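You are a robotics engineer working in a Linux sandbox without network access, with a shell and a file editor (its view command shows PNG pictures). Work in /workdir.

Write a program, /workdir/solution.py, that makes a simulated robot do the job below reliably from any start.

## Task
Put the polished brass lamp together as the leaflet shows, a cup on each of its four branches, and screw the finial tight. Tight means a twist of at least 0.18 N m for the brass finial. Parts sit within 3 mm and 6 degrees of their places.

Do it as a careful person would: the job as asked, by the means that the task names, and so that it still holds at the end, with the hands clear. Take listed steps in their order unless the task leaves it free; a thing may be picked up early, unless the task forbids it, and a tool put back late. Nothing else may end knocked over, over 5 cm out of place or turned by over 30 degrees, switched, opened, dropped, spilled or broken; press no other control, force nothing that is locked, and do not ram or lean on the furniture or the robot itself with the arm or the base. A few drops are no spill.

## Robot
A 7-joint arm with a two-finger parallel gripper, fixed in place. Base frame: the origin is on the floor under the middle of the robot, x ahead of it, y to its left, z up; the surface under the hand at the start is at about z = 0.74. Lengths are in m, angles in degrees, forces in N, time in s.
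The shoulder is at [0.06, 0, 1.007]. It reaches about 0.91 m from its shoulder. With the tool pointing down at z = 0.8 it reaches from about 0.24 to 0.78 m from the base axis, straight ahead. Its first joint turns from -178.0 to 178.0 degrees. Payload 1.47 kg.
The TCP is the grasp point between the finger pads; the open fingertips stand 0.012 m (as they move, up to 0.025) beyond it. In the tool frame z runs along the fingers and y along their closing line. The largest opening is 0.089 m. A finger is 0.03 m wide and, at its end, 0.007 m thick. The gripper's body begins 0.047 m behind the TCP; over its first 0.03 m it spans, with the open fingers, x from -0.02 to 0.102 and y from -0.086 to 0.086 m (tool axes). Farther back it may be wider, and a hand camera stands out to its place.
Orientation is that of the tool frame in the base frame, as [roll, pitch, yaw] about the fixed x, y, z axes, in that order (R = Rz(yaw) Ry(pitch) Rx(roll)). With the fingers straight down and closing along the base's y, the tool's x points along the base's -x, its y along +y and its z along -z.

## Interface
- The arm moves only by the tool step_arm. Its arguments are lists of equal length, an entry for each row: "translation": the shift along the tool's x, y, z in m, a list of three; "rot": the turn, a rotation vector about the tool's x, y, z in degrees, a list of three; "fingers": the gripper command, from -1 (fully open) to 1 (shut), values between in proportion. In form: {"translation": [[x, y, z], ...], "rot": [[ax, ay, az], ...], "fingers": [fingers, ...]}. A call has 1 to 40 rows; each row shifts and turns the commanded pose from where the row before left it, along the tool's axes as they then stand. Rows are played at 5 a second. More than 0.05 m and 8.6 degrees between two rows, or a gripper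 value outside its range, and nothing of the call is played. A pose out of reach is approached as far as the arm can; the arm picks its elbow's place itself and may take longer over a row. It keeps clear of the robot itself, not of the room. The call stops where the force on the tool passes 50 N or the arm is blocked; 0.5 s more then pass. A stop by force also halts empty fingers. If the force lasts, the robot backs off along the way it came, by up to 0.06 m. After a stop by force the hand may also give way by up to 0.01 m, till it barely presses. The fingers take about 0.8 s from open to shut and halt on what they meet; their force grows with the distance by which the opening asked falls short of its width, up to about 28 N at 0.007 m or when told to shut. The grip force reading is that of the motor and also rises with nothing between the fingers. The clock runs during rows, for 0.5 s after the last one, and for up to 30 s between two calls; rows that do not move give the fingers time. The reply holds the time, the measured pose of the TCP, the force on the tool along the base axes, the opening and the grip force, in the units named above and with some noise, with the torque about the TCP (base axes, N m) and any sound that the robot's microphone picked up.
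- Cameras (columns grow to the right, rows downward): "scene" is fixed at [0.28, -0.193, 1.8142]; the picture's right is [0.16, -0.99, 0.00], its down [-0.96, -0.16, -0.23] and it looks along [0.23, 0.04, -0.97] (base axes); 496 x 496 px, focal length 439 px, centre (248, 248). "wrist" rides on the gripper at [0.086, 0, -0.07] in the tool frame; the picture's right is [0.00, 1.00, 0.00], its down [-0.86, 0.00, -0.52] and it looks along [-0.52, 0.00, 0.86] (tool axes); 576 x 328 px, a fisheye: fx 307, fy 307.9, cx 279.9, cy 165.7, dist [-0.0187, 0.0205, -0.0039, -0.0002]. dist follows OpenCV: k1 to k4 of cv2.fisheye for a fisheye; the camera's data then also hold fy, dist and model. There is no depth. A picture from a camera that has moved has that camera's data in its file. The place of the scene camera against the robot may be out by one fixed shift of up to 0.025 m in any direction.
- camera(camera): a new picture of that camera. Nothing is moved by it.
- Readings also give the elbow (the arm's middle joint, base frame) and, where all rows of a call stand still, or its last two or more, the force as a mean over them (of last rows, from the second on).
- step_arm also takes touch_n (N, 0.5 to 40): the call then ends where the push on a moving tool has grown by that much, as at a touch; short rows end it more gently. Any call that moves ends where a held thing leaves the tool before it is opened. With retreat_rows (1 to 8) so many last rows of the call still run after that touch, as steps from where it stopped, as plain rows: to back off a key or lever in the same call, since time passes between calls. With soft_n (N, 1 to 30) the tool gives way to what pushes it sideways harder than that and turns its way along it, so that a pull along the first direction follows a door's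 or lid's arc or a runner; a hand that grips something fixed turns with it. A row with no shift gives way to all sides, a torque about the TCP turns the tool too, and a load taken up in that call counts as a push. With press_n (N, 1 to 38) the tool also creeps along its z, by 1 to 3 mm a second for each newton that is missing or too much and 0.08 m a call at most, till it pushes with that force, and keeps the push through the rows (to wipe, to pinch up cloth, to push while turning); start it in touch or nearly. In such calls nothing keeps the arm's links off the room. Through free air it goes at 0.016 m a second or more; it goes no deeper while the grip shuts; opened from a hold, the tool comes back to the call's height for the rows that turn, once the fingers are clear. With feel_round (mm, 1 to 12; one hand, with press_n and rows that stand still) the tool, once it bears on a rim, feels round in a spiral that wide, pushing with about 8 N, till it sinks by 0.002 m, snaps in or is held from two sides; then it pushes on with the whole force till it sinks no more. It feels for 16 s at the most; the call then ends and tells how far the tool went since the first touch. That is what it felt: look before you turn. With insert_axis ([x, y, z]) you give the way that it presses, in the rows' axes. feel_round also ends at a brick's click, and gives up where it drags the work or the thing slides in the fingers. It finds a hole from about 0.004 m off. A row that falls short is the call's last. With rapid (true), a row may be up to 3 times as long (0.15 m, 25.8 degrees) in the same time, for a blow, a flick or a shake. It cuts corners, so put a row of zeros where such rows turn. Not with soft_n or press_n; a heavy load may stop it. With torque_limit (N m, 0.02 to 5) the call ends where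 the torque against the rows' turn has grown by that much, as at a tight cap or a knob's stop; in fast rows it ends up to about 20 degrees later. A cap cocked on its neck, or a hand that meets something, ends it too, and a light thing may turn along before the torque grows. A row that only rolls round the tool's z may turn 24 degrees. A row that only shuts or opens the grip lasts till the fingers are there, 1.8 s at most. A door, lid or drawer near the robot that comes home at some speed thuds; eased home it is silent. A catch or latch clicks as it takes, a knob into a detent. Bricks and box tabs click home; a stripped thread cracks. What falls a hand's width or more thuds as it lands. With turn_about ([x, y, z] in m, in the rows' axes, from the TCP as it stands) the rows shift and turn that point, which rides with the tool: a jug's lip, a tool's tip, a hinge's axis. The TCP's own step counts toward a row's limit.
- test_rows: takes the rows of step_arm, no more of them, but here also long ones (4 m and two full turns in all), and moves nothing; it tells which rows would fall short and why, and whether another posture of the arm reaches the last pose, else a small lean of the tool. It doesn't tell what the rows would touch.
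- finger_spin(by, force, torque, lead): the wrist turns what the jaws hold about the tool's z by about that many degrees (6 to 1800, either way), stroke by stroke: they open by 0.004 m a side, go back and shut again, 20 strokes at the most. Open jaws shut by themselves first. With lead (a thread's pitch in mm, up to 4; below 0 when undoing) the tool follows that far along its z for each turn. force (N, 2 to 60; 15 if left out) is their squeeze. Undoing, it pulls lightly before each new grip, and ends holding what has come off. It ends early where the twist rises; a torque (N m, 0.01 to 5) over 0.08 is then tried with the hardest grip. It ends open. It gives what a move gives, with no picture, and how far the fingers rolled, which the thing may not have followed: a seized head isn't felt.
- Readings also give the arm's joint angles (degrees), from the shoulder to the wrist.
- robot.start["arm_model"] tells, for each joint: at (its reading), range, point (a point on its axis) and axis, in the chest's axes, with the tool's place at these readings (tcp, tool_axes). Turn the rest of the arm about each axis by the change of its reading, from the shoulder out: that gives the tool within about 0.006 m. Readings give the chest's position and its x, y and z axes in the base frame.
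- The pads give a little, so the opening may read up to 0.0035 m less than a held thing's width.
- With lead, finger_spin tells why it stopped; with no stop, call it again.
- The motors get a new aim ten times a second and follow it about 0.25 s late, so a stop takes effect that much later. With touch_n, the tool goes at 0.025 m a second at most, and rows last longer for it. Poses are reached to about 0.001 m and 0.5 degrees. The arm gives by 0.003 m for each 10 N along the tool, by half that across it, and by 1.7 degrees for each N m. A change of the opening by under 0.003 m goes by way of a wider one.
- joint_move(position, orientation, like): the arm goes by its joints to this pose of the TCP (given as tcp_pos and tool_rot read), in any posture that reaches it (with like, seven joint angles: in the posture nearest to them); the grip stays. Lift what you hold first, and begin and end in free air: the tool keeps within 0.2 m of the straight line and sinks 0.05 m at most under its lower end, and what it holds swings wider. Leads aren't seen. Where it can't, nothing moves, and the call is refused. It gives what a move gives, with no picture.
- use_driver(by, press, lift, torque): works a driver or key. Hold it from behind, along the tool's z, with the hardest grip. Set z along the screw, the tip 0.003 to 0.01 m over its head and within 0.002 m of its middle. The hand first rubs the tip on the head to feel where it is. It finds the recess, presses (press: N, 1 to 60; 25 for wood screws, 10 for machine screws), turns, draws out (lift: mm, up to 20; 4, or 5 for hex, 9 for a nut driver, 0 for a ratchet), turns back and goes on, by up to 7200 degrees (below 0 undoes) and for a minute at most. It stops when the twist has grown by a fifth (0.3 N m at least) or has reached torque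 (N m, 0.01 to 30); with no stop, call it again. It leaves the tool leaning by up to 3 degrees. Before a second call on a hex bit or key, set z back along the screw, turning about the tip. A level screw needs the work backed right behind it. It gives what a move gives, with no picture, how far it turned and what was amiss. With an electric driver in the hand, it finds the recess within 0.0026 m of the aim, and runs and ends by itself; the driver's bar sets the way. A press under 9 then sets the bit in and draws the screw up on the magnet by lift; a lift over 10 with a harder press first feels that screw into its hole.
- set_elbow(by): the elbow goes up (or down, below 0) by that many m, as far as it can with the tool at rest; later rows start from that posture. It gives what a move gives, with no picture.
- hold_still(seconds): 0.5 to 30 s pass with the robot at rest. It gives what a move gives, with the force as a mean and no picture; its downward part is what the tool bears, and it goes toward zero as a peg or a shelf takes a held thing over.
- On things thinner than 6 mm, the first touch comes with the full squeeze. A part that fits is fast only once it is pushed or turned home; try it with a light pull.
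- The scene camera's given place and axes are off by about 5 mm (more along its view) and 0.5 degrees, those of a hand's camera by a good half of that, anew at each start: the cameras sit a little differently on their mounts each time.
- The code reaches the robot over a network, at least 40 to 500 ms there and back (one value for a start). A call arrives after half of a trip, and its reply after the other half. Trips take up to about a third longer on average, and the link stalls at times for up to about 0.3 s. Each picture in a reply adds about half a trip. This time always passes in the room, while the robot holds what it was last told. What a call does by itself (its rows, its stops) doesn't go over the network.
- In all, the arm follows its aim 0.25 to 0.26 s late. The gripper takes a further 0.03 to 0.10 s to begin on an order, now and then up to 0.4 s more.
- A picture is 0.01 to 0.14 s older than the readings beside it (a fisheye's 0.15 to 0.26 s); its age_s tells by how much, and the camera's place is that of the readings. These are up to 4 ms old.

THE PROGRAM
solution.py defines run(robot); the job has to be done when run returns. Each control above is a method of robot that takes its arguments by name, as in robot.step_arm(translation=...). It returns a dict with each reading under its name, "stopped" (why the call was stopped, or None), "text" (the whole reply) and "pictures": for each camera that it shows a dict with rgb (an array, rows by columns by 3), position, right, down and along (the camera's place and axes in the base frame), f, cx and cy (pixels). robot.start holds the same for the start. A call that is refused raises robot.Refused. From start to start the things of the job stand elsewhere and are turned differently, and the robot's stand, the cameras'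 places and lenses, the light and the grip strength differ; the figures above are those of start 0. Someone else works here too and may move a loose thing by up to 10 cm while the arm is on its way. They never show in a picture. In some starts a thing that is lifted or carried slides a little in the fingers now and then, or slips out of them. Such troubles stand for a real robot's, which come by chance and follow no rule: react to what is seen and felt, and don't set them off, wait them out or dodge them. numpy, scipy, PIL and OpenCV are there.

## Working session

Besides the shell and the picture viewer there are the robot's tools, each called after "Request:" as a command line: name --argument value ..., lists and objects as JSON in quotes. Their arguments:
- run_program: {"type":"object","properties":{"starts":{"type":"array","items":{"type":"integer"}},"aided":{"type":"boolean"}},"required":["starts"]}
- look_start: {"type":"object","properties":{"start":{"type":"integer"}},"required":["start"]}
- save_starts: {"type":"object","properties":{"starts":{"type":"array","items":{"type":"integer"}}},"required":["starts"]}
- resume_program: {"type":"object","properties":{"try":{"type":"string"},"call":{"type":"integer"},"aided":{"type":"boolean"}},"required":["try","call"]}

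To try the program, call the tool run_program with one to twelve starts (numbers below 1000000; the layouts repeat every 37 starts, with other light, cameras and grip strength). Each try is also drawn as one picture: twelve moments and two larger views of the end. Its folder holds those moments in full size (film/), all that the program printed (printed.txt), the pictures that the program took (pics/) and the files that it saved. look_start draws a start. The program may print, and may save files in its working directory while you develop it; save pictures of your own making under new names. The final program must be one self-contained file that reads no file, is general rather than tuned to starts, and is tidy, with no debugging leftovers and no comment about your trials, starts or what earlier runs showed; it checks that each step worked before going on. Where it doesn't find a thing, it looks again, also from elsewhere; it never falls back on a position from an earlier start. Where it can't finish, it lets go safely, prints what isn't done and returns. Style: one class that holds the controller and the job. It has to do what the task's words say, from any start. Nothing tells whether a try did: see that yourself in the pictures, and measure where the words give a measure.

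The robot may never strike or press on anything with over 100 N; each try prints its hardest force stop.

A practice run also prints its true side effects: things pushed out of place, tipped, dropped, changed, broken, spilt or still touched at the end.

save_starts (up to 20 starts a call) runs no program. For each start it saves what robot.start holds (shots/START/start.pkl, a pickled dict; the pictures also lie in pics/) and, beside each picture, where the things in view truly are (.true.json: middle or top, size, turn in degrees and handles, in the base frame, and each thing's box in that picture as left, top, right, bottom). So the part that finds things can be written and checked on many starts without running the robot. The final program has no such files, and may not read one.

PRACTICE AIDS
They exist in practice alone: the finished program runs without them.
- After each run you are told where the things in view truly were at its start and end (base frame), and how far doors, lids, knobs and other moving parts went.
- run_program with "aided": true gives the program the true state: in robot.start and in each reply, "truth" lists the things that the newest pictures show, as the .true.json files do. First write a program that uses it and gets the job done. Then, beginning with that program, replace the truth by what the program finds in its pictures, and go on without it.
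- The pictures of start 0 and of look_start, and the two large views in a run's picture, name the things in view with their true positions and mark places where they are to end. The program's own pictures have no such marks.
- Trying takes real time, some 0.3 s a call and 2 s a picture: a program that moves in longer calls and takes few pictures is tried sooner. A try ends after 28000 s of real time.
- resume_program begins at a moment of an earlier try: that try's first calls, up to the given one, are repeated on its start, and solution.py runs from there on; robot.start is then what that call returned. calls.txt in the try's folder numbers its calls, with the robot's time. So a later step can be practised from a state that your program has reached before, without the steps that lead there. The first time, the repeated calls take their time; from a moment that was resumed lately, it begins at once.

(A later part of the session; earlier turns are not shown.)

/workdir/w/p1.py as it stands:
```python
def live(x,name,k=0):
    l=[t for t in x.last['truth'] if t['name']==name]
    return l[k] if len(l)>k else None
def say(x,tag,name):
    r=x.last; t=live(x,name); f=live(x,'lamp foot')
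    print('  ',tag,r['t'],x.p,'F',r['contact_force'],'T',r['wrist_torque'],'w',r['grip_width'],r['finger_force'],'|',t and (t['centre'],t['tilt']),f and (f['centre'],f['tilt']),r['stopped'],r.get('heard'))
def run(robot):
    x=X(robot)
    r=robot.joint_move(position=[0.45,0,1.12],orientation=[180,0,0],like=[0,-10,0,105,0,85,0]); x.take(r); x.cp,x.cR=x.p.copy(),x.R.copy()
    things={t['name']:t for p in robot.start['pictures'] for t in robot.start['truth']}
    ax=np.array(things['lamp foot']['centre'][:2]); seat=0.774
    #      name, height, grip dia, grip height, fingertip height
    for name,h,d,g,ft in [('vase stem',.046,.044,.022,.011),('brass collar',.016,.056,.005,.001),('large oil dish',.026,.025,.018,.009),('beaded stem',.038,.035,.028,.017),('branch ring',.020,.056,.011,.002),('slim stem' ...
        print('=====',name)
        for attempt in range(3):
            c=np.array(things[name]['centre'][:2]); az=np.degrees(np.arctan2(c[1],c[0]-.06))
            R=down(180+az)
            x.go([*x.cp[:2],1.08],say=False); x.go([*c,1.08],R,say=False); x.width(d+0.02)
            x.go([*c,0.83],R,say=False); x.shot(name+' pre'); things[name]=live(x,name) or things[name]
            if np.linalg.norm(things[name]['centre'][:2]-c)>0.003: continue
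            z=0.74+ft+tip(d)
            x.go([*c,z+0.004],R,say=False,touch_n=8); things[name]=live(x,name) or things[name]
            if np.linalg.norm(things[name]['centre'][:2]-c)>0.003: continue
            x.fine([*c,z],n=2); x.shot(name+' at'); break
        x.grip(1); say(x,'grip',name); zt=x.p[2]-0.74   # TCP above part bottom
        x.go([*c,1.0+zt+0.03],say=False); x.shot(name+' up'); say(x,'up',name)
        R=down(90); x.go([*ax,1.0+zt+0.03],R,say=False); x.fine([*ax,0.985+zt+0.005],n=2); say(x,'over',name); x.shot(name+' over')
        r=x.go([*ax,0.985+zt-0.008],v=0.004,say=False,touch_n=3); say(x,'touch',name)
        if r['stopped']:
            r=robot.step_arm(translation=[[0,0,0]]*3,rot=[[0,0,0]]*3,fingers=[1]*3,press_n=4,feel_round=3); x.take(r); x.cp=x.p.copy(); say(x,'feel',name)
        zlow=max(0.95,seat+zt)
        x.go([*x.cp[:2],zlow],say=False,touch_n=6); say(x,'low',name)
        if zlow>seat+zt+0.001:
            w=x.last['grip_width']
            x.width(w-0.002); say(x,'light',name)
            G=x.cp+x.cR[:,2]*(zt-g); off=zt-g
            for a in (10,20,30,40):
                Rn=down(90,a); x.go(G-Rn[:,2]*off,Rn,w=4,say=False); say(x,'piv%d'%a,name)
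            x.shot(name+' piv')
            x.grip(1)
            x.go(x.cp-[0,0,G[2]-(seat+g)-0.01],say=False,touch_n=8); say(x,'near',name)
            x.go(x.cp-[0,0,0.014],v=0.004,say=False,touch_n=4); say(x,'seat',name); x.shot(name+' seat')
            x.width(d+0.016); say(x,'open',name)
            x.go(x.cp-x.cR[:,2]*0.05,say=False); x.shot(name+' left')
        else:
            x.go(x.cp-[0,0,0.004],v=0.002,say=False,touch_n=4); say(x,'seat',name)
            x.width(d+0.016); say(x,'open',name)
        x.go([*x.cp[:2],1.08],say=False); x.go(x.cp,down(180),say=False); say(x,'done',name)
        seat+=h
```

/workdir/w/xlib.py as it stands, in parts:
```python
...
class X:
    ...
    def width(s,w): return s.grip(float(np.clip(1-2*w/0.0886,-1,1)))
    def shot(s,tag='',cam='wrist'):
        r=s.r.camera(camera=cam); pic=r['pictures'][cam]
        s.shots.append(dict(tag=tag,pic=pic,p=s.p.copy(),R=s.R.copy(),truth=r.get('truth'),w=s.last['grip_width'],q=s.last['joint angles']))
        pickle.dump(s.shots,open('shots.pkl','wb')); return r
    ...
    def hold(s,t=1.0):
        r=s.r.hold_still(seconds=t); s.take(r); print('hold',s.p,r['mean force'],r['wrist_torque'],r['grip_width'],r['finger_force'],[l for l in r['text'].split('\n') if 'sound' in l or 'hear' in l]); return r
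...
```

```bash
cd /workdir; python - <<'E'
s=open('w/p1.py').read()
s=s.replace("""            x.width(w-0.002); say(x,'light',name)
""","""            if MODE: x.width(w-0.004); say(x,'light',name)
""").replace("def run(robot):\n","def run(robot):\n    MODE=int(robot.start['pictures']['wrist']['rgb'].sum())%2; print('MODE',MODE)\n")
s=s.replace("for a in (10,20,30,40):","for a in (10,20,30,40,46,41):").replace("say=False,touch_n=6); say(x,'low'","say=False,touch_n=12); say(x,'low'").replace("say=False,touch_n=8); say(x,'near'","say=False,touch_n=12); say(x,'near'")
s=s.replace(",('slim stem',.030,.024,.015,.002),('small oil dish',.020,.022,.015,.008)","").replace("x.shot(","(")
s=s.replace("            (name+' left')","").replace("things[name]=live(x,name) or things[name]\n            if np.linalg.norm(things[name]['centre'][:2]-c)>0.003: continue\n            z=","x.shot(); x.hold(0.5); things[name]=live(x,name) or things[name]\n            if np.linalg.norm(things[name]['centre'][:2]-c)>0.003: continue\n            z=")
open('w/p2.py','w').write(s)
E
cat w/xlib.py w/p2.py > solution.py; python -c "import ast;ast.parse(open('solution.py').read())"
```

```text
(no output)
```

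Request:
run_program --starts '[19,56,93]' --aided true

```text
start 19: the program ran to its end; ended at 253 s after 162 calls; force stops 0; side effects: none; picture: runs/013_start19/film.png
truly, at the start (base frame, m): lamp foot middle [0.534, 0.005, 0.862], turned -95.0 degrees; vase stem middle [0.375, 0.11, 0.763], turned -76.0 degrees; brass collar middle [0.336, 0.335, 0.748], turned 135.0 degrees; large oil dish middle [0.482, 0.281, 0.753], turned -148.0 degrees; beaded stem middle [0.39, 0.461, 0.759], turned 78.0 degrees; branch ring middle [0.657, 0.257, 0.75], turned -86.0 degrees; slim stem middle [0.504, 0.155, 0.755], turned -110.0 degrees; small oil dish middle [0.348, -0.005, 0.75], turned -122.0 degrees; lamp branch middle [0.667, -0.209, 0.763], turned -74.0 degrees; oil cup middle [0.457, -0.444, 0.754], turned -175.0 degrees; lamp branch middle [0.328, -0.236, 0.763], turned -22.0 degrees; oil cup middle [0.55, -0.421, 0.754], turned -153.0 degrees; lamp branch middle [0.672, -0.313, 0.763], turned 32.0 degrees; oil cup middle [0.354, -0.435, 0.754], turned -179.0 degrees; lamp branch middle [0.663, 0.056, 0.763], turned 62.0 degrees; oil cup middle [0.453, -0.325, 0.754], turned 145.0 degrees
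truly, at the end (base frame, m): lamp foot middle [0.534, 0.005, 0.862], turned -95.0 degrees; large oil dish middle [0.534, 0.005, 0.849], turned 73.0 degrees; beaded stem middle [0.493, 0.418, 0.756], turned -167.0 degrees; branch ring middle [0.534, 0.004, 0.872], turned 163.0 degrees; slim stem middle [0.504, 0.155, 0.755], turned -110.0 degrees; small oil dish middle [0.348, -0.005, 0.75], turned -122.0 degrees; lamp branch middle [0.667, -0.209, 0.763], turned -74.0 degrees; oil cup middle [0.457, -0.444, 0.754], turned -175.0 degrees; lamp branch middle [0.328, -0.236, 0.763], turned -22.0 degrees; oil cup middle [0.55, -0.421, 0.754], turned -153.0 degrees; lamp branch middle [0.672, -0.313, 0.763], turned 32.0 degrees; oil cup middle [0.354, -0.435, 0.754], turned -179.0 degrees; lamp branch middle [0.663, 0.056, 0.763], turned 62.0 degrees; oil cup middle [0.453, -0.325, 0.754], turned 145.0 degrees; brass finial middle [0.292, -0.306, 0.77], turned 139.0 degrees; branch stand middle [0.54, -0.2, 0.756], turned -90.0 degrees
 [0.2, 0.1, -3.5] T [0.05, -0.01, -0.02] w 0.056 23.3 | ([0.534, 0.006, 0.994], 0) ([0.534, 0.005, 0.862], 0) None None
   touch 231.3 [0.534  0.004  0.9997] F [0.4, 0.2, -3.0] T [0.03, 0.02, -0.03] w 0.056 23.6 | ([0.534, 0.005, 0.979], 0) ([0.534, 0.005, 0.862], 0) None None
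   low 234.0 [0.5331 0.0041 0.9495] F [1.2, 2.1, -3.6] T [0.06, 0.0, 0.02] w 0.056 23.8 | ([0.533, 0.005, 0.929], 0) ([0.534, 0.005, 0.862], 0) None None
grip -0.17381489841986464 0.056 10.2 [0.5, 1.7, -2.9] [0.45, 1.87, -3.38] [0.5337 0.0036 0.9494] None
   light 235.3 [0.5337 0.0036 0.9494] F [0.5, 1.7, -2.9] T [0.02, -0.02, 0.0] w 0.056 10.2 | ([0.534, 0.004, 0.929], 0) ([0.534, 0.005, 0.862], 0) None None
   piv10 236.6 [0.5338 0.0012 0.9481] F [0.5, 0.0, -4.3] T [-0.03, 0.0, 0.02] w 0.056 9.8 | ([0.534, 0.005, 0.928], 5) ([0.534, 0.005, 0.862], 0) None None
   piv20 237.8 [ 0.5337 -0.0006  0.9473] F [-0.6, -2.7, -3.7] T [-0.1, -0.01, -0.02] w 0.056 10.2 | ([0.534, 0.006, 0.927], 1) ([0.534, 0.005, 0.862], 0) None None
   piv30 239.0 [ 0.5339 -0.003   0.9468] F [-1.2, -2.5, -3.6] T [-0.1, 0.07, 0.01] w 0.056 9.7 | ([0.534, 0.006, 0.927], 1) ([0.534, 0.005, 0.862], 0) None None
   piv40 240.2 [ 0.5343 -0.0053  0.945 ] F [-0.9, -2.3, -3.2] T [-0.13, 0.03, 0.0] w 0.056 9.6 | ([0.534, 0.006, 0.926], 2) ([0.534, 0.005, 0.862], 0) None None
   piv46 241.3 [ 0.5343 -0.0058  0.9448] F [-1.7, -4.3, -3.7] T [-0.11, 0.03, 0.05] w 0.056 9.8 | ([0.534, 0.006, 0.926], 0) ([0.534, 0.005, 0.862], 0) None None
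   piv41 242.3 [ 0.5341 -0.005   0.945 ] F [-0.6, -1.1, -4.2] T [-0.05, -0.01, -0.02] w 0.056 10.0 | ([0.534, 0.005, 0.925], 4) ([0.534, 0.005, 0.862], 0) None None
grip 1 0.056 23.7 [-0.9, -1.5, -4.3] [-0.64, -1.4, -3.57] [ 0.5341 -0.005   0.9451] None
   near 244.6 [ 0.5346 -0.0051  0.9284] F [-0.8, -0.6, -3.0] T [-0.07, -0.01, 0.01] w 0.056 23.7 | ([0.535, 0.005, 0.908], 5) ([0.534, 0.005, 0.862], 0) None None
   seat 246.1 [ 0.5346 -0.0052  0.9154] F [-0.7, -0.9, -3.0] T [-0.04, 0.02, -0.04] w 0.056 23.0 | ([0.535, 0.005, 0.896], 5) ([0.534, 0.005, 0.862], 0) None None
grip -0.6252821670428896 0.073 0.0 [0.6, -1.0, -1.1] [-0.09, -0.09, -0.52] [ 0.5347 -0.0051  0.9155] None
   open 247.1 [ 0.5347 -0.0051  0.9155] F [0.6, -1.0, -1.1] T [-0.02, 0.01, 0.01] w 0.073 0.0 | ([0.534, 0.004, 0.872], 0) ([0.534, 0.005, 0.862], 0) None None
   done 253.2 [ 0.5341 -0.0364  1.0783] F [0.3, 0.1, 0.1] T [0.02, -0.01, -0.02] w 0.073 0.0 | ([0.534, 0.004, 0.872], 0) ([0.534, 0.005, 0.862], 0) None None

start 56: the program ran to its end; ended at 260 s after 160 calls; force stops 0; side effects: none; picture: runs/013_start56/film.png
truly, at the start (base frame, m): lamp foot middle [0.534, 0.005, 0.862], turned -95.0 degrees; vase stem middle [0.375, 0.11, 0.763], turned -76.0 degrees; brass collar middle [0.336, 0.335, 0.748], turned 135.0 degrees; large oil dish middle [0.482, 0.281, 0.753], turned -148.0 degrees; beaded stem middle [0.39, 0.461, 0.759], turned 78.0 degrees; branch ring middle [0.657, 0.256, 0.75], turned -86.0 degrees; slim stem middle [0.504, 0.155, 0.755], turned -110.0 degrees; small oil dish middle [0.348, -0.005, 0.75], turned -122.0 degrees; lamp branch middle [0.667, -0.209, 0.763], turned -74.0 degrees; oil cup middle [0.457, -0.444, 0.754], turned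 -175.0 degrees; lamp branch middle [0.328, -0.236, 0.763], turned -22.0 degrees; oil cup middle [0.55, -0.421, 0.754], turned -153.0 degrees; lamp branch middle [0.672, -0.314, 0.763], turned 32.0 degrees; oil cup middle [0.354, -0.435, 0.754], turned -179.0 degrees; lamp branch middle [0.663, 0.056, 0.763], turned 62.0 degrees; oil cup middle [0.453, -0.325, 0.754], turned 145.0 degrees
truly, at the end (base frame, m): lamp foot middle [0.534, 0.005, 0.862], turned -95.0 degrees; vase stem middle [0.535, 0.005, 0.797], turned 173.0 degrees; large oil dish middle [0.535, 0.005, 0.849], turned 69.0 degrees; beaded stem middle [0.535, 0.004, 0.881], turned -68.0 degrees; branch ring middle [0.534, 0.006, 0.91], turned 162.0 degrees; slim stem middle [0.504, 0.155, 0.755], turned -110.0 degrees; small oil dish middle [0.348, -0.005, 0.75], turned -122.0 degrees; lamp branch middle [0.667, -0.209, 0.763], turned -74.0 degrees; oil cup middle [0.457, -0.444, 0.754], turned -175.0 degrees; lamp branch middle [0.328, -0.236, 0.763], turned -22.0 degrees; oil cup middle [0.55, -0.421, 0.754], turned -153.0 degrees; lamp branch middle [0.672, -0.314, 0.763], turned 32.0 degrees; oil cup middle [0.354, -0.435, 0.754], turned -179.0 degrees; lamp branch middle [0.663, 0.056, 0.763], turned 62.0 degrees; oil cup middle [0.453, -0.325, 0.754], turned 145.0 degrees; brass finial middle [0.292, -0.306, 0.77], turned 139.0 degrees
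 0.9998] F [-0.9, 0.3, -2.8] T [0.03, -0.02, -0.05] w 0.056 27.3 | ([0.534, 0.006, 0.986], 1) ([0.534, 0.005, 0.862], 0) None None
   low 242.7 [0.5336 0.0047 0.9482] F [-0.9, 0.0, -3.9] T [0.04, 0.03, 0.01] w 0.056 27.6 | ([0.534, 0.005, 0.934], 1) ([0.534, 0.005, 0.862], 0) None None
grip -0.17381489841986464 0.056 12.5 [-0.2, -1.0, -3.5] [0.15, -0.11, -3.62] [0.5335 0.0047 0.948 ] None
   light 243.5 [0.5335 0.0047 0.948 ] F [-0.2, -1.0, -3.5] T [0.01, -0.01, -0.03] w 0.056 12.5 | ([0.533, 0.005, 0.934], 1) ([0.534, 0.005, 0.862], 0) None None
   piv10 244.7 [0.5339 0.0023 0.9488] F [-1.2, 0.5, -3.7] T [-0.02, 0.0, -0.01] w 0.056 12.1 | ([0.534, 0.005, 0.935], 5) ([0.534, 0.005, 0.862], 0) None None
   piv20 245.9 [ 0.5337 -0.0001  0.9489] F [2.0, -1.9, -4.3] T [-0.11, -0.04, 0.01] w 0.056 11.8 | ([0.534, 0.005, 0.935], 5) ([0.534, 0.005, 0.862], 0) None None
   piv30 247.1 [ 0.5338 -0.0028  0.9477] F [1.2, -2.7, -3.7] T [-0.09, -0.03, 0.0] w 0.056 11.7 | ([0.534, 0.005, 0.935], 5) ([0.534, 0.005, 0.862], 0) None None
   piv40 248.3 [ 0.5338 -0.0049  0.9463] F [0.0, -2.6, -2.9] T [-0.09, -0.01, -0.01] w 0.056 11.6 | ([0.534, 0.005, 0.934], 5) ([0.534, 0.005, 0.862], 0) None None
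   piv46 249.3 [ 0.5337 -0.0062  0.945 ] F [0.5, -4.1, -2.6] T [-0.07, -0.02, -0.02] w 0.056 11.6 | ([0.534, 0.005, 0.933], 5) ([0.534, 0.005, 0.862], 0) None None
   piv41 250.4 [ 0.5339 -0.0039  0.9454] F [-0.1, -4.0, -3.3] T [-0.14, -0.02, 0.0] w 0.056 11.5 | ([0.534, 0.006, 0.933], 1) ([0.534, 0.005, 0.862], 0) None None
grip 1 0.056 27.7 [0.4, -3.8, -3.5] [0.24, -3.53, -3.7] [ 0.5339 -0.0039  0.9454] None
   near 252.6 [ 0.5339 -0.0043  0.9304] F [0.7, -4.7, -0.9] T [-0.1, -0.04, 0.05] w 0.056 27.4 | ([0.534, 0.006, 0.918], 0) ([0.534, 0.005, 0.862], 0) None None
   seat 253.7 [ 0.5338 -0.0043  0.9299] F [1.8, -3.4, -2.9] T [-0.07, -0.03, 0.03] w 0.056 27.5 | ([0.534, 0.006, 0.917], 0) ([0.534, 0.005, 0.862], 0) stopped in row 2: the force on the tool changed by as much as was asked; the commanded pose now lies on the row's line, as far along as the tool got None
grip -0.6252821670428896 0.073 0.3 [0.7, 0.7, 0.0] [0.29, -0.31, -0.57] [ 0.534  -0.0014  0.9297] None
   open 254.7 [ 0.534  -0.0014  0.9297] F [0.7, 0.7, 0.0] T [-0.04, -0.04, 0.01] w 0.073 0.3 | ([0.534, 0.006, 0.91], 0) ([0.534, 0.005, 0.862], 0) None None
   done 260.3 [ 0.5342 -0.0355  1.0801] F [-1.4, 1.1, 0.4] T [0.0, -0.02, 0.01] w 0.073 0.1 | ([0.534, 0.006, 0.91], 0) ([0.534, 0.005, 0.862], 0) None None

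start 93: the program ran to its end; ended at 263 s after 158 calls; force stops 0; side effects: none; picture: runs/013_start93/film.png
truly, at the start (base frame, m): lamp foot middle [0.534, 0.005, 0.862], turned -95.0 degrees; vase stem middle [0.375, 0.11, 0.763], turned -76.0 degrees; brass collar middle [0.336, 0.335, 0.748], turned 135.0 degrees; large oil dish middle [0.482, 0.281, 0.753], turned -148.0 degrees; beaded stem middle [0.39, 0.461, 0.759], turned 78.0 degrees; branch ring middle [0.657, 0.257, 0.75], turned -86.0 degrees; slim stem middle [0.504, 0.155, 0.755], turned -110.0 degrees; small oil dish middle [0.348, -0.005, 0.75], turned -122.0 degrees; lamp branch middle [0.667, -0.209, 0.763], turned -74.0 degrees; oil cup middle [0.457, -0.444, 0.754], turned -175.0 degrees; lamp branch middle [0.328, -0.236, 0.763], turned -22.0 degrees; oil cup middle [0.55, -0.421, 0.754], turned -153.0 degrees; lamp branch middle [0.672, -0.313, 0.763], turned 32.0 degrees; oil cup middle [0.354, -0.435, 0.754], turned -179.0 degrees; lamp branch middle [0.663, 0.056, 0.763], turned 62.0 degrees; oil cup middle [0.453, -0.325, 0.754], turned 145.0 degrees
truly, at the end (base frame, m): lamp foot middle [0.534, 0.01, 0.862], turned -95.0 degrees; large oil dish middle [0.535, 0.011, 0.849], turned 83.0 degrees; branch ring middle [0.535, 0.01, 0.91], turned 162.0 degrees; slim stem middle [0.504, 0.155, 0.755], turned -110.0 degrees; small oil dish middle [0.348, -0.005, 0.75], turned -122.0 degrees; lamp branch middle [0.667, -0.209, 0.763], turned -74.0 degrees; oil cup middle [0.457, -0.444, 0.754], turned -175.0 degrees; lamp branch middle [0.328, -0.236, 0.763], turned -22.0 degrees; oil cup middle [0.55, -0.421, 0.754], turned -153.0 degrees; lamp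 branch middle [0.672, -0.313, 0.763], turned 32.0 degrees; oil cup middle [0.354, -0.435, 0.754], turned -179.0 degrees; lamp branch middle [0.663, 0.056, 0.763], turned 62.0 degrees; oil cup middle [0.453, -0.325, 0.754], turned 145.0 degrees; brass finial middle [0.292, -0.306, 0.77], turned 139.0 degrees; branch stand middle [0.54, -0.2, 0.756], turned -90.0 degrees; leaflet middle [0.84, 0.053, 0.873], turned -86.0 degrees
 row 4: the force on the tool changed by as much as was asked; the commanded pose now lies on the row's line, as far along as the tool got None
   feel 242.7 [0.5342 0.0082 0.9945] F [-1.4, 0.1, -1.4] T [0.0, 0.01, -0.05] w 0.0561 27.8 | ([0.534, 0.009, 0.981], 1) ([0.534, 0.01, 0.862], 0) stopped in row 3: it sank and bears again, or is held from two sides; the commanded pose is now the measured one None
   low 245.1 [0.5347 0.0085 0.9503] F [-1.4, 0.6, -3.6] T [0.01, -0.02, -0.01] w 0.0561 28.1 | ([0.535, 0.009, 0.936], 1) ([0.534, 0.01, 0.862], 0) None None
   piv10 246.2 [0.5343 0.0063 0.9501] F [-0.1, -0.2, -3.8] T [-0.09, 0.07, 0.0] w 0.0561 27.9 | ([0.535, 0.01, 0.937], 5) ([0.534, 0.01, 0.862], 0) None None
   piv20 247.5 [0.5344 0.003  0.9496] F [-1.3, -2.7, -2.3] T [-0.2, 0.11, 0.03] w 0.0561 27.3 | ([0.535, 0.01, 0.937], 5) ([0.534, 0.01, 0.862], 0) None None
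   piv30 248.7 [0.5345 0.0004 0.9485] F [-3.7, -4.6, -3.3] T [-0.19, 0.11, 0.05] w 0.0561 28.3 | ([0.535, 0.01, 0.937], 5) ([0.534, 0.01, 0.862], 0) None None
   piv40 249.8 [ 0.5344 -0.0021  0.947 ] F [-2.0, -4.6, -5.3] T [-0.22, 0.04, 0.02] w 0.0561 28.0 | ([0.535, 0.01, 0.937], 5) ([0.534, 0.01, 0.862], 0) None None
   piv46 250.8 [ 0.5343 -0.0032  0.9456] F [-3.5, -5.7, -4.5] T [-0.23, 0.04, 0.06] w 0.0561 28.0 | ([0.535, 0.01, 0.937], 5) ([0.534, 0.01, 0.862], 0) None None
   piv41 251.8 [ 0.5349 -0.0016  0.9473] F [-2.3, -5.0, -5.4] T [-0.13, 0.06, 0.02] w 0.0561 27.6 | ([0.535, 0.011, 0.937], 1) ([0.534, 0.01, 0.862], 0) None None
grip 1 0.0561 28.0 [-1.9, -3.8, -5.2] [-2.49, -4.47, -5.0] [ 0.535  -0.0016  0.9473] None
   near 253.7 [ 0.5352 -0.002   0.9321] F [-2.9, -4.7, -2.1] T [-0.11, 0.09, 0.01] w 0.0561 27.8 | ([0.535, 0.011, 0.922], 1) ([0.534, 0.01, 0.862], 0) None None
   seat 254.9 [ 0.5354 -0.0018  0.9274] F [-3.2, -2.6, -2.9] T [-0.09, 0.07, 0.03] w 0.0561 27.8 | ([0.535, 0.011, 0.917], 1) ([0.534, 0.01, 0.862], 0) stopped in row 3: the force on the tool changed by as much as was asked; the commanded pose now lies on the row's line, as far along as the tool got None
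grip -0.6252821670428896 0.073 0.1 [0.5, 0.2, 0.0] [-0.12, -0.76, -1.65] [ 0.5355 -0.0017  0.9277] None
   open 257.1 [ 0.5355 -0.0017  0.9277] F [0.5, 0.2, 0.0] T [0.05, -0.01, -0.01] w 0.073 0.1 | ([0.535, 0.01, 0.91], 0) ([0.534, 0.01, 0.862], 0) None None
   done 262.6 [ 0.5347 -0.0318  1.0799] F [0.7, 0.3, 0.3] T [0.0, -0.01, 0.0] w 0.073 0.0 | ([0.535, 0.01, 0.91], 0) ([0.534, 0.01, 0.862], 0) None None
```

```bash
cd /workdir; for s in 19 56 93; do echo "#### $s"; grep "MODE\|=====\|  up\|touch\|feel\| low\|piv20\|piv46\|piv41\|near\|seat\|done" runs/013_start$s/printed.txt | sed 's/stopped in row \([0-9]*\): the force on the tool changed.*got/TOUCH\1/; s/None//g; s/  */ /g' | cut -c1-165 | head -40; done
```

```text
#### 19
MODE 1
===== vase stem
 up 19.5 [0.3741 0.1085 1.0647] F [0.5, 0.0, -3.5] T [0.01, -0.03, -0.04] w 0.0437 23.9 | ([0.374, 0.108, 1.053], 0) ([0.534, 0.005, 0.862], 0) 
 touch 27.5 [0.5341 0.0046 1.0127] F [1.0, -0.3, -2.8] T [0.02, -0.04, -0.01] w 0.0432 22.9 | ([0.534, 0.005, 1.001], 1) ([0.534, 0.005, 0.862], 0) 
 low 30.5 [0.5346 0.0041 0.951 ] F [-0.8, 0.3, -3.3] T [0.0, 0.02, 0.03] w 0.0432 22.9 | ([0.534, 0.005, 0.939], 0) ([0.534, 0.005, 0.862], 0) 
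 piv20 33.8 [0.5339 0.0003 0.95 ] F [0.6, 0.2, -2.0] T [0.0, -0.02, 0.01] w 0.0429 8.4 | ([0.534, 0.005, 0.938], 2) ([0.534, 0.005, 0.862], 0) 
 piv46 37.4 [ 0.534 -0.004 0.9482] F [-0.2, -0.5, -0.4] T [0.05, -0.02, -0.01] w 0.0391 0.1 | ([0.534, 0.005, 0.797], 0) ([0.534, 0.005, 0.862], 0) stopped in row 2:
 piv41 38.3 [ 0.5344 -0.0026 0.9488] F [-0.4, 0.8, -0.1] T [0.02, 0.0, -0.03] w 0.0391 0.0 | ([0.534, 0.005, 0.797], 0) ([0.534, 0.005, 0.862], 0) 
 near 40.9 [ 0.5339 -0.0032 0.9456] F [0.9, -0.5, -0.5] T [-0.09, -0.04, 0.0] w 0.0077 23.9 | ([0.534, 0.005, 0.797], 0) ([0.534, 0.005, 0.862], 0) TOUCH1 
 seat 42.2 [ 0.5339 -0.0032 0.9456] F [-1.1, -0.9, -0.3] T [-0.06, 0.04, 0.08] w 0.0077 24.1 | ([0.534, 0.005, 0.797], 0) ([0.534, 0.005, 0.862], 0) TOUCH3 
 done 49.1 [ 0.534 -0.0356 1.079 ] F [-0.1, 0.5, 0.4] T [0.03, 0.0, 0.0] w 0.0602 0.0 | ([0.534, 0.005, 0.797], 0) ([0.534, 0.005, 0.862], 0) 
===== brass collar
 up 66.9 [0.3347 0.3333 1.0527] F [0.9, 0.4, -2.0] T [-0.01, 0.0, -0.07] w 0.0557 23.6 | ([0.335, 0.334, 1.038], 0) ([0.534, 0.005, 0.862], 0) 
 touch 76.1 [0.5337 0.0046 1.0015] F [0.3, -0.9, -2.0] T [0.0, -0.01, 0.01] w 0.0557 23.7 | ([0.534, 0.004, 0.987], 0) ([0.534, 0.005, 0.862], 0) TOUCH4 
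 feel 88.7 [0.5336 0.0047 0.9483] F [1.0, 4.2, -1.7] T [0.01, -0.01, 0.0] w 0.0557 23.4 | ([0.533, 0.004, 0.934], 0) ([0.534, 0.005, 0.862], 0) 
 low 89.6 [0.5334 0.0048 0.9481] F [3.6, 3.8, -2.3] T [0.05, -0.06, 0.0] w 0.0557 24.1 | ([0.533, 0.004, 0.934], 0) ([0.534, 0.005, 0.862], 0) 
 piv20 94.2 [ 0.5333 -0.001 0.9482] F [-0.1, 3.6, -1.3] T [0.04, 0.0, -0.02] w 0.0557 9.7 | ([0.533, 0.004, 0.934], 2) ([0.534, 0.005, 0.862], 0) 
 piv46 97.8 [ 0.5345 -0.0093 0.9448] F [0.3, -0.1, -3.5] T [-0.06, 0.02, 0.04] w 0.0527 3.4 | ([0.534, 0.005, 0.931], 5) ([0.534, 0.005, 0.862], 0) 
 piv41 98.6 [ 0.5348 -0.0102 0.9463] F [0.9, 0.6, 0.6] T [-0.04, 0.01, 0.02] w 0.0519 0.1 | ([0.534, 0.004, 0.828], 0) ([0.534, 0.005, 0.862], 0) stopped in row 1: t
 near 101.2 [ 0.534 -0.01 0.9448] F [-2.8, -1.3, 0.0] T [-0.01, 0.02, -0.01] w 0.0076 23.5 | ([0.534, 0.004, 0.828], 0) ([0.534, 0.005, 0.862], 0) TOUCH1 
 seat 102.3 [ 0.5339 -0.01 0.9448] F [-0.7, -1.5, -0.2] T [0.0, 0.01, 0.0] w 0.0076 23.8 | ([0.534, 0.004, 0.828], 0) ([0.534, 0.005, 0.862], 0) TOUCH2 
 done 109.7 [ 0.534 -0.0447 1.08 ] F [-0.1, 0.2, -0.6] T [0.01, 0.04, -0.01] w 0.0724 0.0 | ([0.534, 0.004, 0.828], 0) ([0.534, 0.005, 0.862], 0) 
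===== large oil dish
 up 127.9 [0.4835 0.2808 1.0635] F [0.1, 0.3, -4.9] T [-0.03, -0.01, -0.01] w 0.0262 24.1 | ([0.483, 0.281, 1.043], 0) ([0.534, 0.005, 0.862], 0) 
 touch 136.2 [0.5347 0.0057 1.009 ] F [-0.2, -0.1, -4.9] T [0.0, 0.02, 0.02] w 0.0259 23.7 | ([0.534, 0.006, 0.983], 1) ([0.534, 0.005, 0.862], 0) 
 low 139.3 [0.5345 0.0053 0.9483] F [-1.1, -0.5, -5.3] T [-0.01, 0.0, 0.02] w 0.0259 23.8 | ([0.534, 0.006, 0.922], 1) ([0.534, 0.005, 0.862], 0) 
 piv20 143.4 [0.5353 0.0007 0.9508] F [-0.2, -0.1, -0.6] T [0.06, 0.03, -0.01] w 0.0215 0.0 | ([0.534, 0.005, 0.849], 0) ([0.534, 0.005, 0.862], 0) 
 piv46 146.8 [ 0.5356 -0.0062 0.9466] F [0.5, -0.1, 0.4] T [-0.01, 0.0, 0.02] w 0.0215 0.1 | ([0.534, 0.005, 0.849], 0) ([0.534, 0.005, 0.862], 0) 
 piv41 147.9 [ 0.5366 -0.0045 0.948 ] F [-0.6, -0.1, -0.1] T [0.01, -0.02, -0.02] w 0.0215 0.0 | ([0.534, 0.005, 0.849], 0) ([0.534, 0.005, 0.862], 0) 
 near 150.3 [ 0.5338 -0.0046 0.9446] F [-2.9, -0.8, -0.2] T [-0.03, 0.02, 0.03] w 0.0077 24.1 | ([0.534, 0.005, 0.849], 0) ([0.534, 0.005, 0.862], 0) TOUCH1 
 seat 151.4 [ 0.5339 -0.0046 0.9446] F [-3.3, -0.8, 0.5] T [-0.02, 0.04, 0.06] w 0.0077 23.6 | ([0.534, 0.005, 0.849], 0) ([0.534, 0.005, 0.862], 0) TOUCH2 
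 done 158.8 [ 0.5344 -0.0371 1.0808] F [0.8, -0.1, -0.2] T [-0.01, 0.0, -0.04] w 0.0417 0.0 | ([0.534, 0.005, 0.849], 0) ([0.534, 0.005, 0.862], 0) 
===== beaded stem
 up 175.4 [0.3896 0.4633 0.9902] F [-0.9, 1.0, 2.8] T [-0.04, -0.01, 0.01] w 0.0002 20.1 | ([0.493, 0.418, 0.756], 90) ([0.534, 0.005, 0.862], 0) stopped in row 7: t
 touch 184.3 [0.5332 0.0042 1.0169] F [0.1, 0.3, 0.2] T [-0.02, 0.01, -0.02] w 0.0002 19.6 | ([0.493, 0.418, 0.756], 90) ([0.534, 0.005, 0.862], 0) 
 low 185.9 [0.5344 0.0047 1.0092] F [0.5, -0.6, -0.3] T [0.01, 0.01, 0.02] w 0.0002 19.4 | ([0.493, 0.418, 0.756], 90) ([0.534, 0.005, 0.862], 0) TOUCH1 
 piv20 189.2 [ 0.5338 -0.0023 1.0088] F [-0.5, -0.4, 3.3] T [0.0, 0.0, -0.01] w 0.0002 19.1 | ([0.493, 0.418, 0.756], 90) ([0.534, 0.005, 0.862], 0) 
 piv46 192.7 [ 0.5341 -0.0099 1.0064] F [-2.2, -10.2, 6.0] T [-0.15, 0.09, 0.0] w 0.0002 17.7 | ([0.493, 0.418, 0.756], 90) ([0.534, 0.005, 0.863], 0) 
 piv41 193.7 [ 0.5345 -0.0057 1.008 ] F [-3.1, -11.2, 9.6] T [-0.12, 0.05, 0.02] w 0.0002 18.0 | ([0.493, 0.418, 0.756], 90) ([0.534, 0.007, 0.863], 1) 
 near 195.9 [ 0.5351 -0.0085 1.0078] F [-0.7, -3.2, 1.9] T [-0.01, 0.01, 0.04] w 0.0002 19.7 | ([0.493, 0.418, 0.756], 90) ([0.534, 0.005, 0.862], 0) TOUCH1 
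#### 56
MODE 1
===== vase stem
 up 19.7 [0.3746 0.1093 1.0632] F [-0.9, -0.2, -3.4] T [0.02, 0.0, 0.0] w 0.0434 27.5 | ([0.376, 0.11, 1.052], 0) ([0.534, 0.005, 0.862], 0) 
 touch 27.6 [0.5344 0.0051 1.0115] F [-1.4, 1.3, -3.5] T [0.03, 0.0, 0.03] w 0.0434 27.5 | ([0.534, 0.004, 1.0], 1) ([0.534, 0.005, 0.862], 0) 
 low 30.7 [0.5338 0.0053 0.9492] F [-0.2, 1.4, -2.3] T [0.05, 0.02, 0.0] w 0.0434 28.1 | ([0.534, 0.004, 0.937], 0) ([0.534, 0.005, 0.862], 0) 
 piv20 34.4 [0.5341 0. 0.9488] F [-2.4, 1.5, -3.1] T [-0.03, -0.01, -0.01] w 0.0434 12.4 | ([0.534, 0.005, 0.937], 2) ([0.534, 0.005, 0.862], 0) 
 piv46 37.8 [ 0.5339 -0.0059 0.9474] F [-2.8, -0.9, -4.1] T [-0.07, -0.06, 0.01] w 0.0434 11.7 | ([0.534, 0.005, 0.939], 2) ([0.534, 0.005, 0.862], 0) 
 piv41 38.8 [ 0.534 -0.0046 0.9476] F [-0.9, -0.4, -3.6] T [0.01, 0.03, 0.03] w 0.0434 11.8 | ([0.534, 0.005, 0.938], 1) ([0.534, 0.005, 0.862], 0) 
 near 45.7 [ 0.5344 -0.0044 0.8163] F [-4.0, -2.1, -0.4] T [-0.04, -0.07, 0.05] w 0.0434 27.1 | ([0.535, 0.005, 0.807], 2) ([0.534, 0.005, 0.862], 0) 
 seat 47.2 [ 0.5343 -0.0043 0.8071] F [-0.5, -2.2, -2.9] T [-0.03, 0.0, -0.02] w 0.0434 26.9 | ([0.534, 0.005, 0.798], 1) ([0.534, 0.005, 0.862], 0) TOUCH4 
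 done 54.7 [ 0.5349 -0.0369 1.0799] F [0.4, -1.2, 0.4] T [0.06, 0.03, 0.0] w 0.0603 0.0 | ([0.534, 0.006, 0.797], 0) ([0.534, 0.005, 0.862], 0) 
===== brass collar
 up 72.3 [0.3349 0.3362 1.0548] F [0.3, -0.2, -2.3] T [-0.03, 0.0, 0.01] w 0.0557 28.0 | ([0.335, 0.336, 1.04], 0) ([0.534, 0.005, 0.862], 0) 
 touch 81.2 [0.5346 0.0054 0.9995] F [-0.1, 0.1, -2.3] T [-0.01, 0.01, -0.01] w 0.0557 28.1 | ([0.535, 0.005, 0.985], 0) ([0.534, 0.005, 0.862], 0) 
 low 83.8 [0.5347 0.0055 0.9504] F [-3.8, -1.0, -1.1] T [0.0, 0.04, 0.01] w 0.0557 28.0 | ([0.535, 0.006, 0.936], 0) ([0.534, 0.005, 0.862], 0) 
 piv20 87.1 [ 0.5344 -0.0001 0.9488] F [-2.2, 1.4, -2.3] T [-0.02, 0.01, 0.01] w 0.0557 10.8 | ([0.534, 0.005, 0.935], 7) ([0.534, 0.005, 0.862], 0) 
 piv46 90.5 [ 0.5339 -0.0059 0.9447] F [-2.8, 2.0, -2.8] T [0.0, 0.01, 0.01] w 0.0553 10.9 | ([0.534, 0.005, 0.935], 8) ([0.534, 0.005, 0.862], 0) 
 piv41 91.5 [ 0.5341 -0.0055 0.9459] F [-3.1, 1.4, -2.2] T [-0.01, 0.0, 0.04] w 0.0553 10.7 | ([0.534, 0.004, 0.935], 5) ([0.534, 0.005, 0.862], 0) 
 near 97.0 [ 0.534 -0.006 0.8491] F [-0.1, 2.8, -1.6] T [-0.01, -0.01, 0.02] w 0.0553 27.1 | ([0.534, 0.004, 0.838], 5) ([0.534, 0.005, 0.862], 0) 
 seat 98.3 [ 0.5338 -0.0056 0.8415] F [-1.0, 1.3, -2.6] T [0.0, -0.02, -0.03] w 0.0553 27.4 | ([0.534, 0.004, 0.831], 5) ([0.534, 0.005, 0.862], 0) TOUCH4 
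 done 105.8 [ 0.5343 -0.039 1.0819] F [-0.7, 0.6, -0.2] T [-0.01, -0.03, -0.01] w 0.0721 0.1 | ([0.534, 0.004, 0.828], 0) ([0.534, 0.005, 0.862], 0) 
===== large oil dish
 up 122.9 [0.4814 0.278 1.066 ] F [0.3, -0.5, -5.6] T [-0.04, -0.02, 0.0] w 0.0264 27.8 | ([0.481, 0.278, 1.046], 0) ([0.534, 0.005, 0.862], 0) 
 touch 132.3 [0.5348 0.0058 1.0098] F [-0.9, 0.3, -5.9] T [-0.04, 0.03, -0.04] w 0.0264 28.0 | ([0.535, 0.006, 0.99], 0) ([0.534, 0.005, 0.862], 0) TOUCH4 
 feel 144.9 [0.5349 0.0056 0.9646] F [-4.1, -2.5, -3.6] T [-0.06, 0.05, -0.02] w 0.0264 27.5 | ([0.535, 0.006, 0.944], 0) ([0.534, 0.005, 0.862], 0) 
 low 146.9 [0.5348 0.0056 0.9501] F [-0.2, -0.8, -5.6] T [0.0, 0.02, 0.0] w 0.0264 28.6 | ([0.535, 0.006, 0.93], 0) ([0.534, 0.005, 0.862], 0) 
 piv20 150.7 [0.5344 0.0006 0.9494] F [-3.3, -1.8, -3.1] T [-0.03, -0.03, -0.02] w 0.0256 9.1 | ([0.535, 0.006, 0.925], 2) ([0.534, 0.005, 0.862], 0) 
 piv46 155.2 [ 0.5356 -0.0047 0.9461] F [0.1, 0.3, -0.6] T [0.05, 0.02, 0.02] w 0.0223 0.0 | ([0.534, 0.005, 0.849], 0) ([0.534, 0.005, 0.862], 0) 
 piv41 156.2 [ 0.5351 -0.0032 0.9467] F [0.0, -0.1, -0.2] T [0.01, -0.01, 0.02] w 0.0223 0.0 | ([0.534, 0.005, 0.849], 0) ([0.534, 0.005, 0.862], 0) 
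 near 158.5 [ 0.5342 -0.0031 0.9462] F [0.6, -0.3, -0.1] T [0.0, 0.0, 0.0] w 0.0076 27.5 | ([0.535, 0.005, 0.849], 0) ([0.534, 0.005, 0.862], 0) TOUCH1 
 seat 159.5 [ 0.5342 -0.0031 0.9462] F [-0.5, 0.2, -0.3] T [-0.03, 0.05, 0.05] w 0.0076 27.8 | ([0.535, 0.005, 0.849], 0) ([0.534, 0.005, 0.862], 0) TOUCH2 
 done 166.5 [ 0.5349 -0.0351 1.0795] F [-0.8, -0.3, 0.5] T [0.0, 0.0, -0.02] w 0.0417 0.0 | ([0.535, 0.005, 0.849], 0) ([0.534, 0.005, 0.862], 0) 
===== beaded stem
 up 184.7 [0.3921 0.4611 1.0686] F [0.7, 0.0, -2.3] T [-0.01, 0.0, 0.0] w 0.0319 27.7 | ([0.392, 0.461, 1.046], 0) ([0.534, 0.005, 0.862], 0) 
 touch 193.6 [0.5348 0.0055 1.0185] F [-0.8, -0.9, -2.1] T [-0.01, 0.04, 0.01] w 0.0319 27.0 | ([0.535, 0.006, 0.996], 1) ([0.534, 0.005, 0.862], 0) 
 low 196.9 [0.535 0.0052 0.952 ] F [0.7, 0.0, -0.4] T [-0.05, 0.01, 0.0] w 0.0319 27.7 | ([0.535, 0.005, 0.93], 1) ([0.534, 0.005, 0.862], 0) 
 piv20 200.1 [0.5349 0.0007 0.9491] F [-2.3, 1.3, -1.6] T [-0.09, 0.01, 0.0] w 0.0319 11.8 | ([0.535, 0.005, 0.929], 3) ([0.534, 0.005, 0.862], 0) 
 piv46 203.5 [ 0.5347 -0.0045 0.946 ] F [-3.7, 1.8, -1.2] T [-0.03, 0.04, 0.02] w 0.0319 11.8 | ([0.535, 0.005, 0.929], 3) ([0.534, 0.005, 0.862], 0) 
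 piv41 204.5 [ 0.5342 -0.0044 0.9476] F [1.3, 2.0, -0.8] T [-0.01, -0.02, 0.0] w 0.0319 11.8 | ([0.534, 0.004, 0.93], 0) ([0.534, 0.005, 0.862], 0) 
 near 207.6 [ 0.5347 -0.0037 0.9114] F [0.4, -0.6, -2.5] T [0.0, 0.02, 0.0] w 0.0319 26.9 | ([0.535, 0.005, 0.894], 0) ([0.534, 0.005, 0.862], 0) 
#### 93
MODE 0
===== vase stem
 up 18.6 [0.3746 0.1113 1.0645] F [-0.1, 0.4, -3.5] T [0.02, -0.04, 0.02] w 0.0435 27.3 | ([0.375, 0.111, 1.053], 0) ([0.534, 0.005, 0.862], 0) 
 touch 26.2 [0.5339 0.0052 1.012 ] F [-1.1, -0.1, -3.1] T [0.02, 0.01, -0.04] w 0.0435 27.9 | ([0.534, 0.005, 1.0], 0) ([0.534, 0.005, 0.862], 0) 
 low 29.2 [0.5334 0.0051 0.9493] F [1.6, -0.3, -3.7] T [-0.03, 0.01, 0.03] w 0.0435 27.9 | ([0.533, 0.005, 0.938], 0) ([0.534, 0.005, 0.862], 0) 
 piv20 31.5 [ 0.5337 -0.0001 0.9493] F [0.6, -2.8, -3.2] T [-0.1, -0.1, -0.02] w 0.0435 27.8 | ([0.534, 0.005, 0.939], 2) ([0.534, 0.005, 0.862], 0) 
 piv46 34.9 [ 0.5334 -0.0059 0.9466] F [0.3, -3.2, -4.9] T [-0.17, -0.21, -0.03] w 0.0433 27.5 | ([0.534, 0.006, 0.939], 2) ([0.534, 0.005, 0.862], 0) 
 piv41 35.9 [ 0.5334 -0.0045 0.9478] F [-1.8, -4.5, -4.4] T [-0.15, -0.12, -0.03] w 0.0433 26.8 | ([0.534, 0.006, 0.939], 2) ([0.534, 0.005, 0.862], 0) 
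 near 42.5 [ 0.5334 -0.004 0.8174] F [-0.2, -2.4, -1.5] T [-0.06, -0.03, -0.01] w 0.0433 27.1 | ([0.534, 0.006, 0.809], 2) ([0.534, 0.006, 0.862], 0) 
 seat 43.8 [ 0.5334 -0.004 0.8106] F [0.6, -1.5, -2.0] T [-0.07, -0.02, 0.0] w 0.0433 27.0 | ([0.534, 0.006, 0.802], 2) ([0.534, 0.006, 0.862], 0) TOUCH4 
 done 50.8 [ 0.5342 -0.0356 1.0797] F [-0.4, 0.5, 0.9] T [0.0, 0.02, -0.01] w 0.0598 0.0 | ([0.534, 0.005, 0.797], 0) ([0.534, 0.006, 0.862], 0) 
===== brass collar
 up 68.1 [0.3362 0.3353 1.0507] F [1.3, -0.8, -2.8] T [0.01, 0.03, 0.04] w 0.0556 27.7 | ([0.337, 0.336, 1.036], 0) ([0.534, 0.006, 0.862], 0) 
 touch 76.7 [0.5344 0.0064 0.999 ] F [-0.6, -0.2, -2.3] T [-0.02, 0.03, -0.02] w 0.0556 27.9 | ([0.534, 0.006, 0.985], 0) ([0.534, 0.006, 0.862], 0) 
 low 79.2 [0.5343 0.0066 0.9495] F [0.7, -0.1, -1.4] T [-0.03, 0.02, 0.05] w 0.0556 27.8 | ([0.534, 0.006, 0.935], 0) ([0.534, 0.006, 0.862], 0) 
 piv20 81.6 [0.5339 0.0012 0.9485] F [-3.1, 0.0, -1.2] T [-0.04, 0.03, 0.02] w 0.0556 27.7 | ([0.534, 0.006, 0.935], 7) ([0.534, 0.006, 0.862], 0) 
 piv46 84.9 [ 0.5336 -0.0045 0.9441] F [-4.6, 0.9, -0.9] T [0.0, 0.02, 0.04] w 0.0552 26.1 | ([0.534, 0.006, 0.934], 8) ([0.534, 0.006, 0.862], 0) 
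 piv41 85.8 [ 0.5337 -0.0042 0.9446] F [-3.6, 1.2, -2.2] T [-0.04, -0.04, 0.07] w 0.0552 26.5 | ([0.534, 0.005, 0.933], 5) ([0.534, 0.006, 0.862], 0) 
 near 91.0 [ 0.5336 -0.0042 0.8485] F [-4.4, 3.1, -1.2] T [0.02, 0.01, 0.05] w 0.0552 26.9 | ([0.534, 0.005, 0.837], 5) ([0.534, 0.006, 0.862], 0) 
 seat 92.0 [ 0.5336 -0.0043 0.8472] F [-3.6, 2.6, -2.5] T [-0.01, -0.05, 0.05] w 0.0552 26.6 | ([0.534, 0.005, 0.836], 5) ([0.534, 0.006, 0.862], 0) TOUCH2 
 done 98.9 [ 0.5343 -0.0381 1.08 ] F [0.4, 0.3, 0.3] T [0.04, 0.0, 0.0] w 0.072 0.0 | ([0.533, 0.006, 0.828], 0) ([0.534, 0.006, 0.862], 0) 
===== large oil dish
 up 116.8 [0.4842 0.2797 1.0636] F [-0.7, 0.3, -4.8] T [0.0, 0.0, 0.01] w 0.0263 27.9 | ([0.484, 0.279, 1.043], 0) ([0.534, 0.006, 0.862], 0) 
 touch 125.9 [0.5346 0.0048 1.0118] F [-0.9, 0.2, -5.2] T [-0.01, -0.02, -0.03] w 0.0263 28.0 | ([0.535, 0.005, 0.991], 0) ([0.534, 0.006, 0.862], 0) TOUCH4 
 feel 136.5 [0.534 0.0047 0.9381] F [-1.0, -0.2, -4.8] T [0.01, -0.06, -0.06] w 0.0263 27.6 | ([0.534, 0.005, 0.917], 1) ([0.534, 0.006, 0.862], 0) 
 low 137.5 [0.5333 0.0048 0.9498] F [-0.6, -0.3, -6.0] T [-0.02, 0.03, -0.04] w 0.0263 28.0 | ([0.533, 0.006, 0.929], 1) ([0.534, 0.006, 0.862], 0) 
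 piv20 140.0 [ 0.5336 -0.0023 0.9493] F [-0.1, -3.9, -6.8] T [-0.14, 0.0, 0.0] w 0.0263 27.6 | ([0.534, 0.006, 0.93], 2) ([0.534, 0.006, 0.862], 0) 
 piv46 143.3 [ 0.5345 -0.007 0.9446] F [-1.1, -6.1, -3.7] T [-0.23, 0.09, 0.04] w 0.0255 28.0 | ([0.534, 0.01, 0.926], 4) ([0.534, 0.01, 0.862], 0) 
 piv41 144.4 [ 0.5342 -0.0047 0.945 ] F [-0.1, -3.7, -6.1] T [-0.18, 0.04, 0.0] w 0.0255 27.9 | ([0.534, 0.011, 0.925], 0) ([0.534, 0.01, 0.862], 0) 
 near 148.5 [ 0.5348 -0.0047 0.8748] F [-3.5, -3.6, -2.6] T [-0.16, 0.01, 0.03] w 0.0255 28.4 | ([0.535, 0.011, 0.855], 1) ([0.534, 0.01, 0.862], 0) 
 seat 149.6 [ 0.5347 -0.0045 0.8717] F [-1.9, -1.4, -4.8] T [-0.09, 0.01, 0.01] w 0.0255 27.4 | ([0.535, 0.011, 0.852], 0) ([0.534, 0.01, 0.862], 0) TOUCH3 
 done 156.5 [ 0.5342 -0.0376 1.0795] F [0.0, 0.1, 0.5] T [-0.02, -0.02, 0.0] w 0.0414 0.0 | ([0.535, 0.011, 0.849], 0) ([0.534, 0.01, 0.862], 0) 
===== beaded stem
 up 174.1 [0.3901 0.4591 1.0744] F [-0.2, 1.0, -2.3] T [0.02, -0.01, 0.01] w 0.0322 28.2 | ([0.39, 0.459, 1.052], 0) ([0.534, 0.01, 0.862], 0) 
 touch 182.9 [0.5342 0.0051 1.0268] F [-1.0, 0.2, 0.1] T [-0.01, 0.02, 0.0] w 0.0322 27.5 | ([0.534, 0.006, 1.004], 0) ([0.534, 0.01, 0.862], 0) TOUCH4 
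 feel 193.5 [0.5346 0.009 0.9655] F [0.6, 0.3, -1.1] T [-0.02, 0.01, 0.02] w 0.0322 28.2 | ([0.535, 0.009, 0.943], 1) ([0.534, 0.01, 0.862], 0) 
 low 194.6 [0.5347 0.0091 0.9502] F [-0.5, 0.4, -2.9] T [0.0, 0.01, 0.01] w 0.0322 28.3 | ([0.535, 0.01, 0.927], 0) ([0.534, 0.01, 0.862], 0) 
 piv20 197.0 [0.534 0.0049 0.949 ] F [1.7, 1.7, -3.0] T [-0.07, -0.01, -0.01] w 0.0322 27.9 | ([0.534, 0.01, 0.927], 3) ([0.534, 0.01, 0.862], 0) 
 piv46 200.3 [ 0.5341 -0.0002 0.9455] F [-0.1, 3.2, -2.6] T [-0.14, 0.04, 0.0] w 0.0322 28.1 | ([0.534, 0.01, 0.927], 3) ([0.534, 0.01, 0.862], 0) 
 piv41 201.3 [0.534 0.0006 0.9469] F [0.0, 2.4, -1.8] T [0.04, 0.0, 0.0] w 0.0322 28.5 | ([0.534, 0.009, 0.928], 1) ([0.534, 0.01, 0.862], 0) 
```

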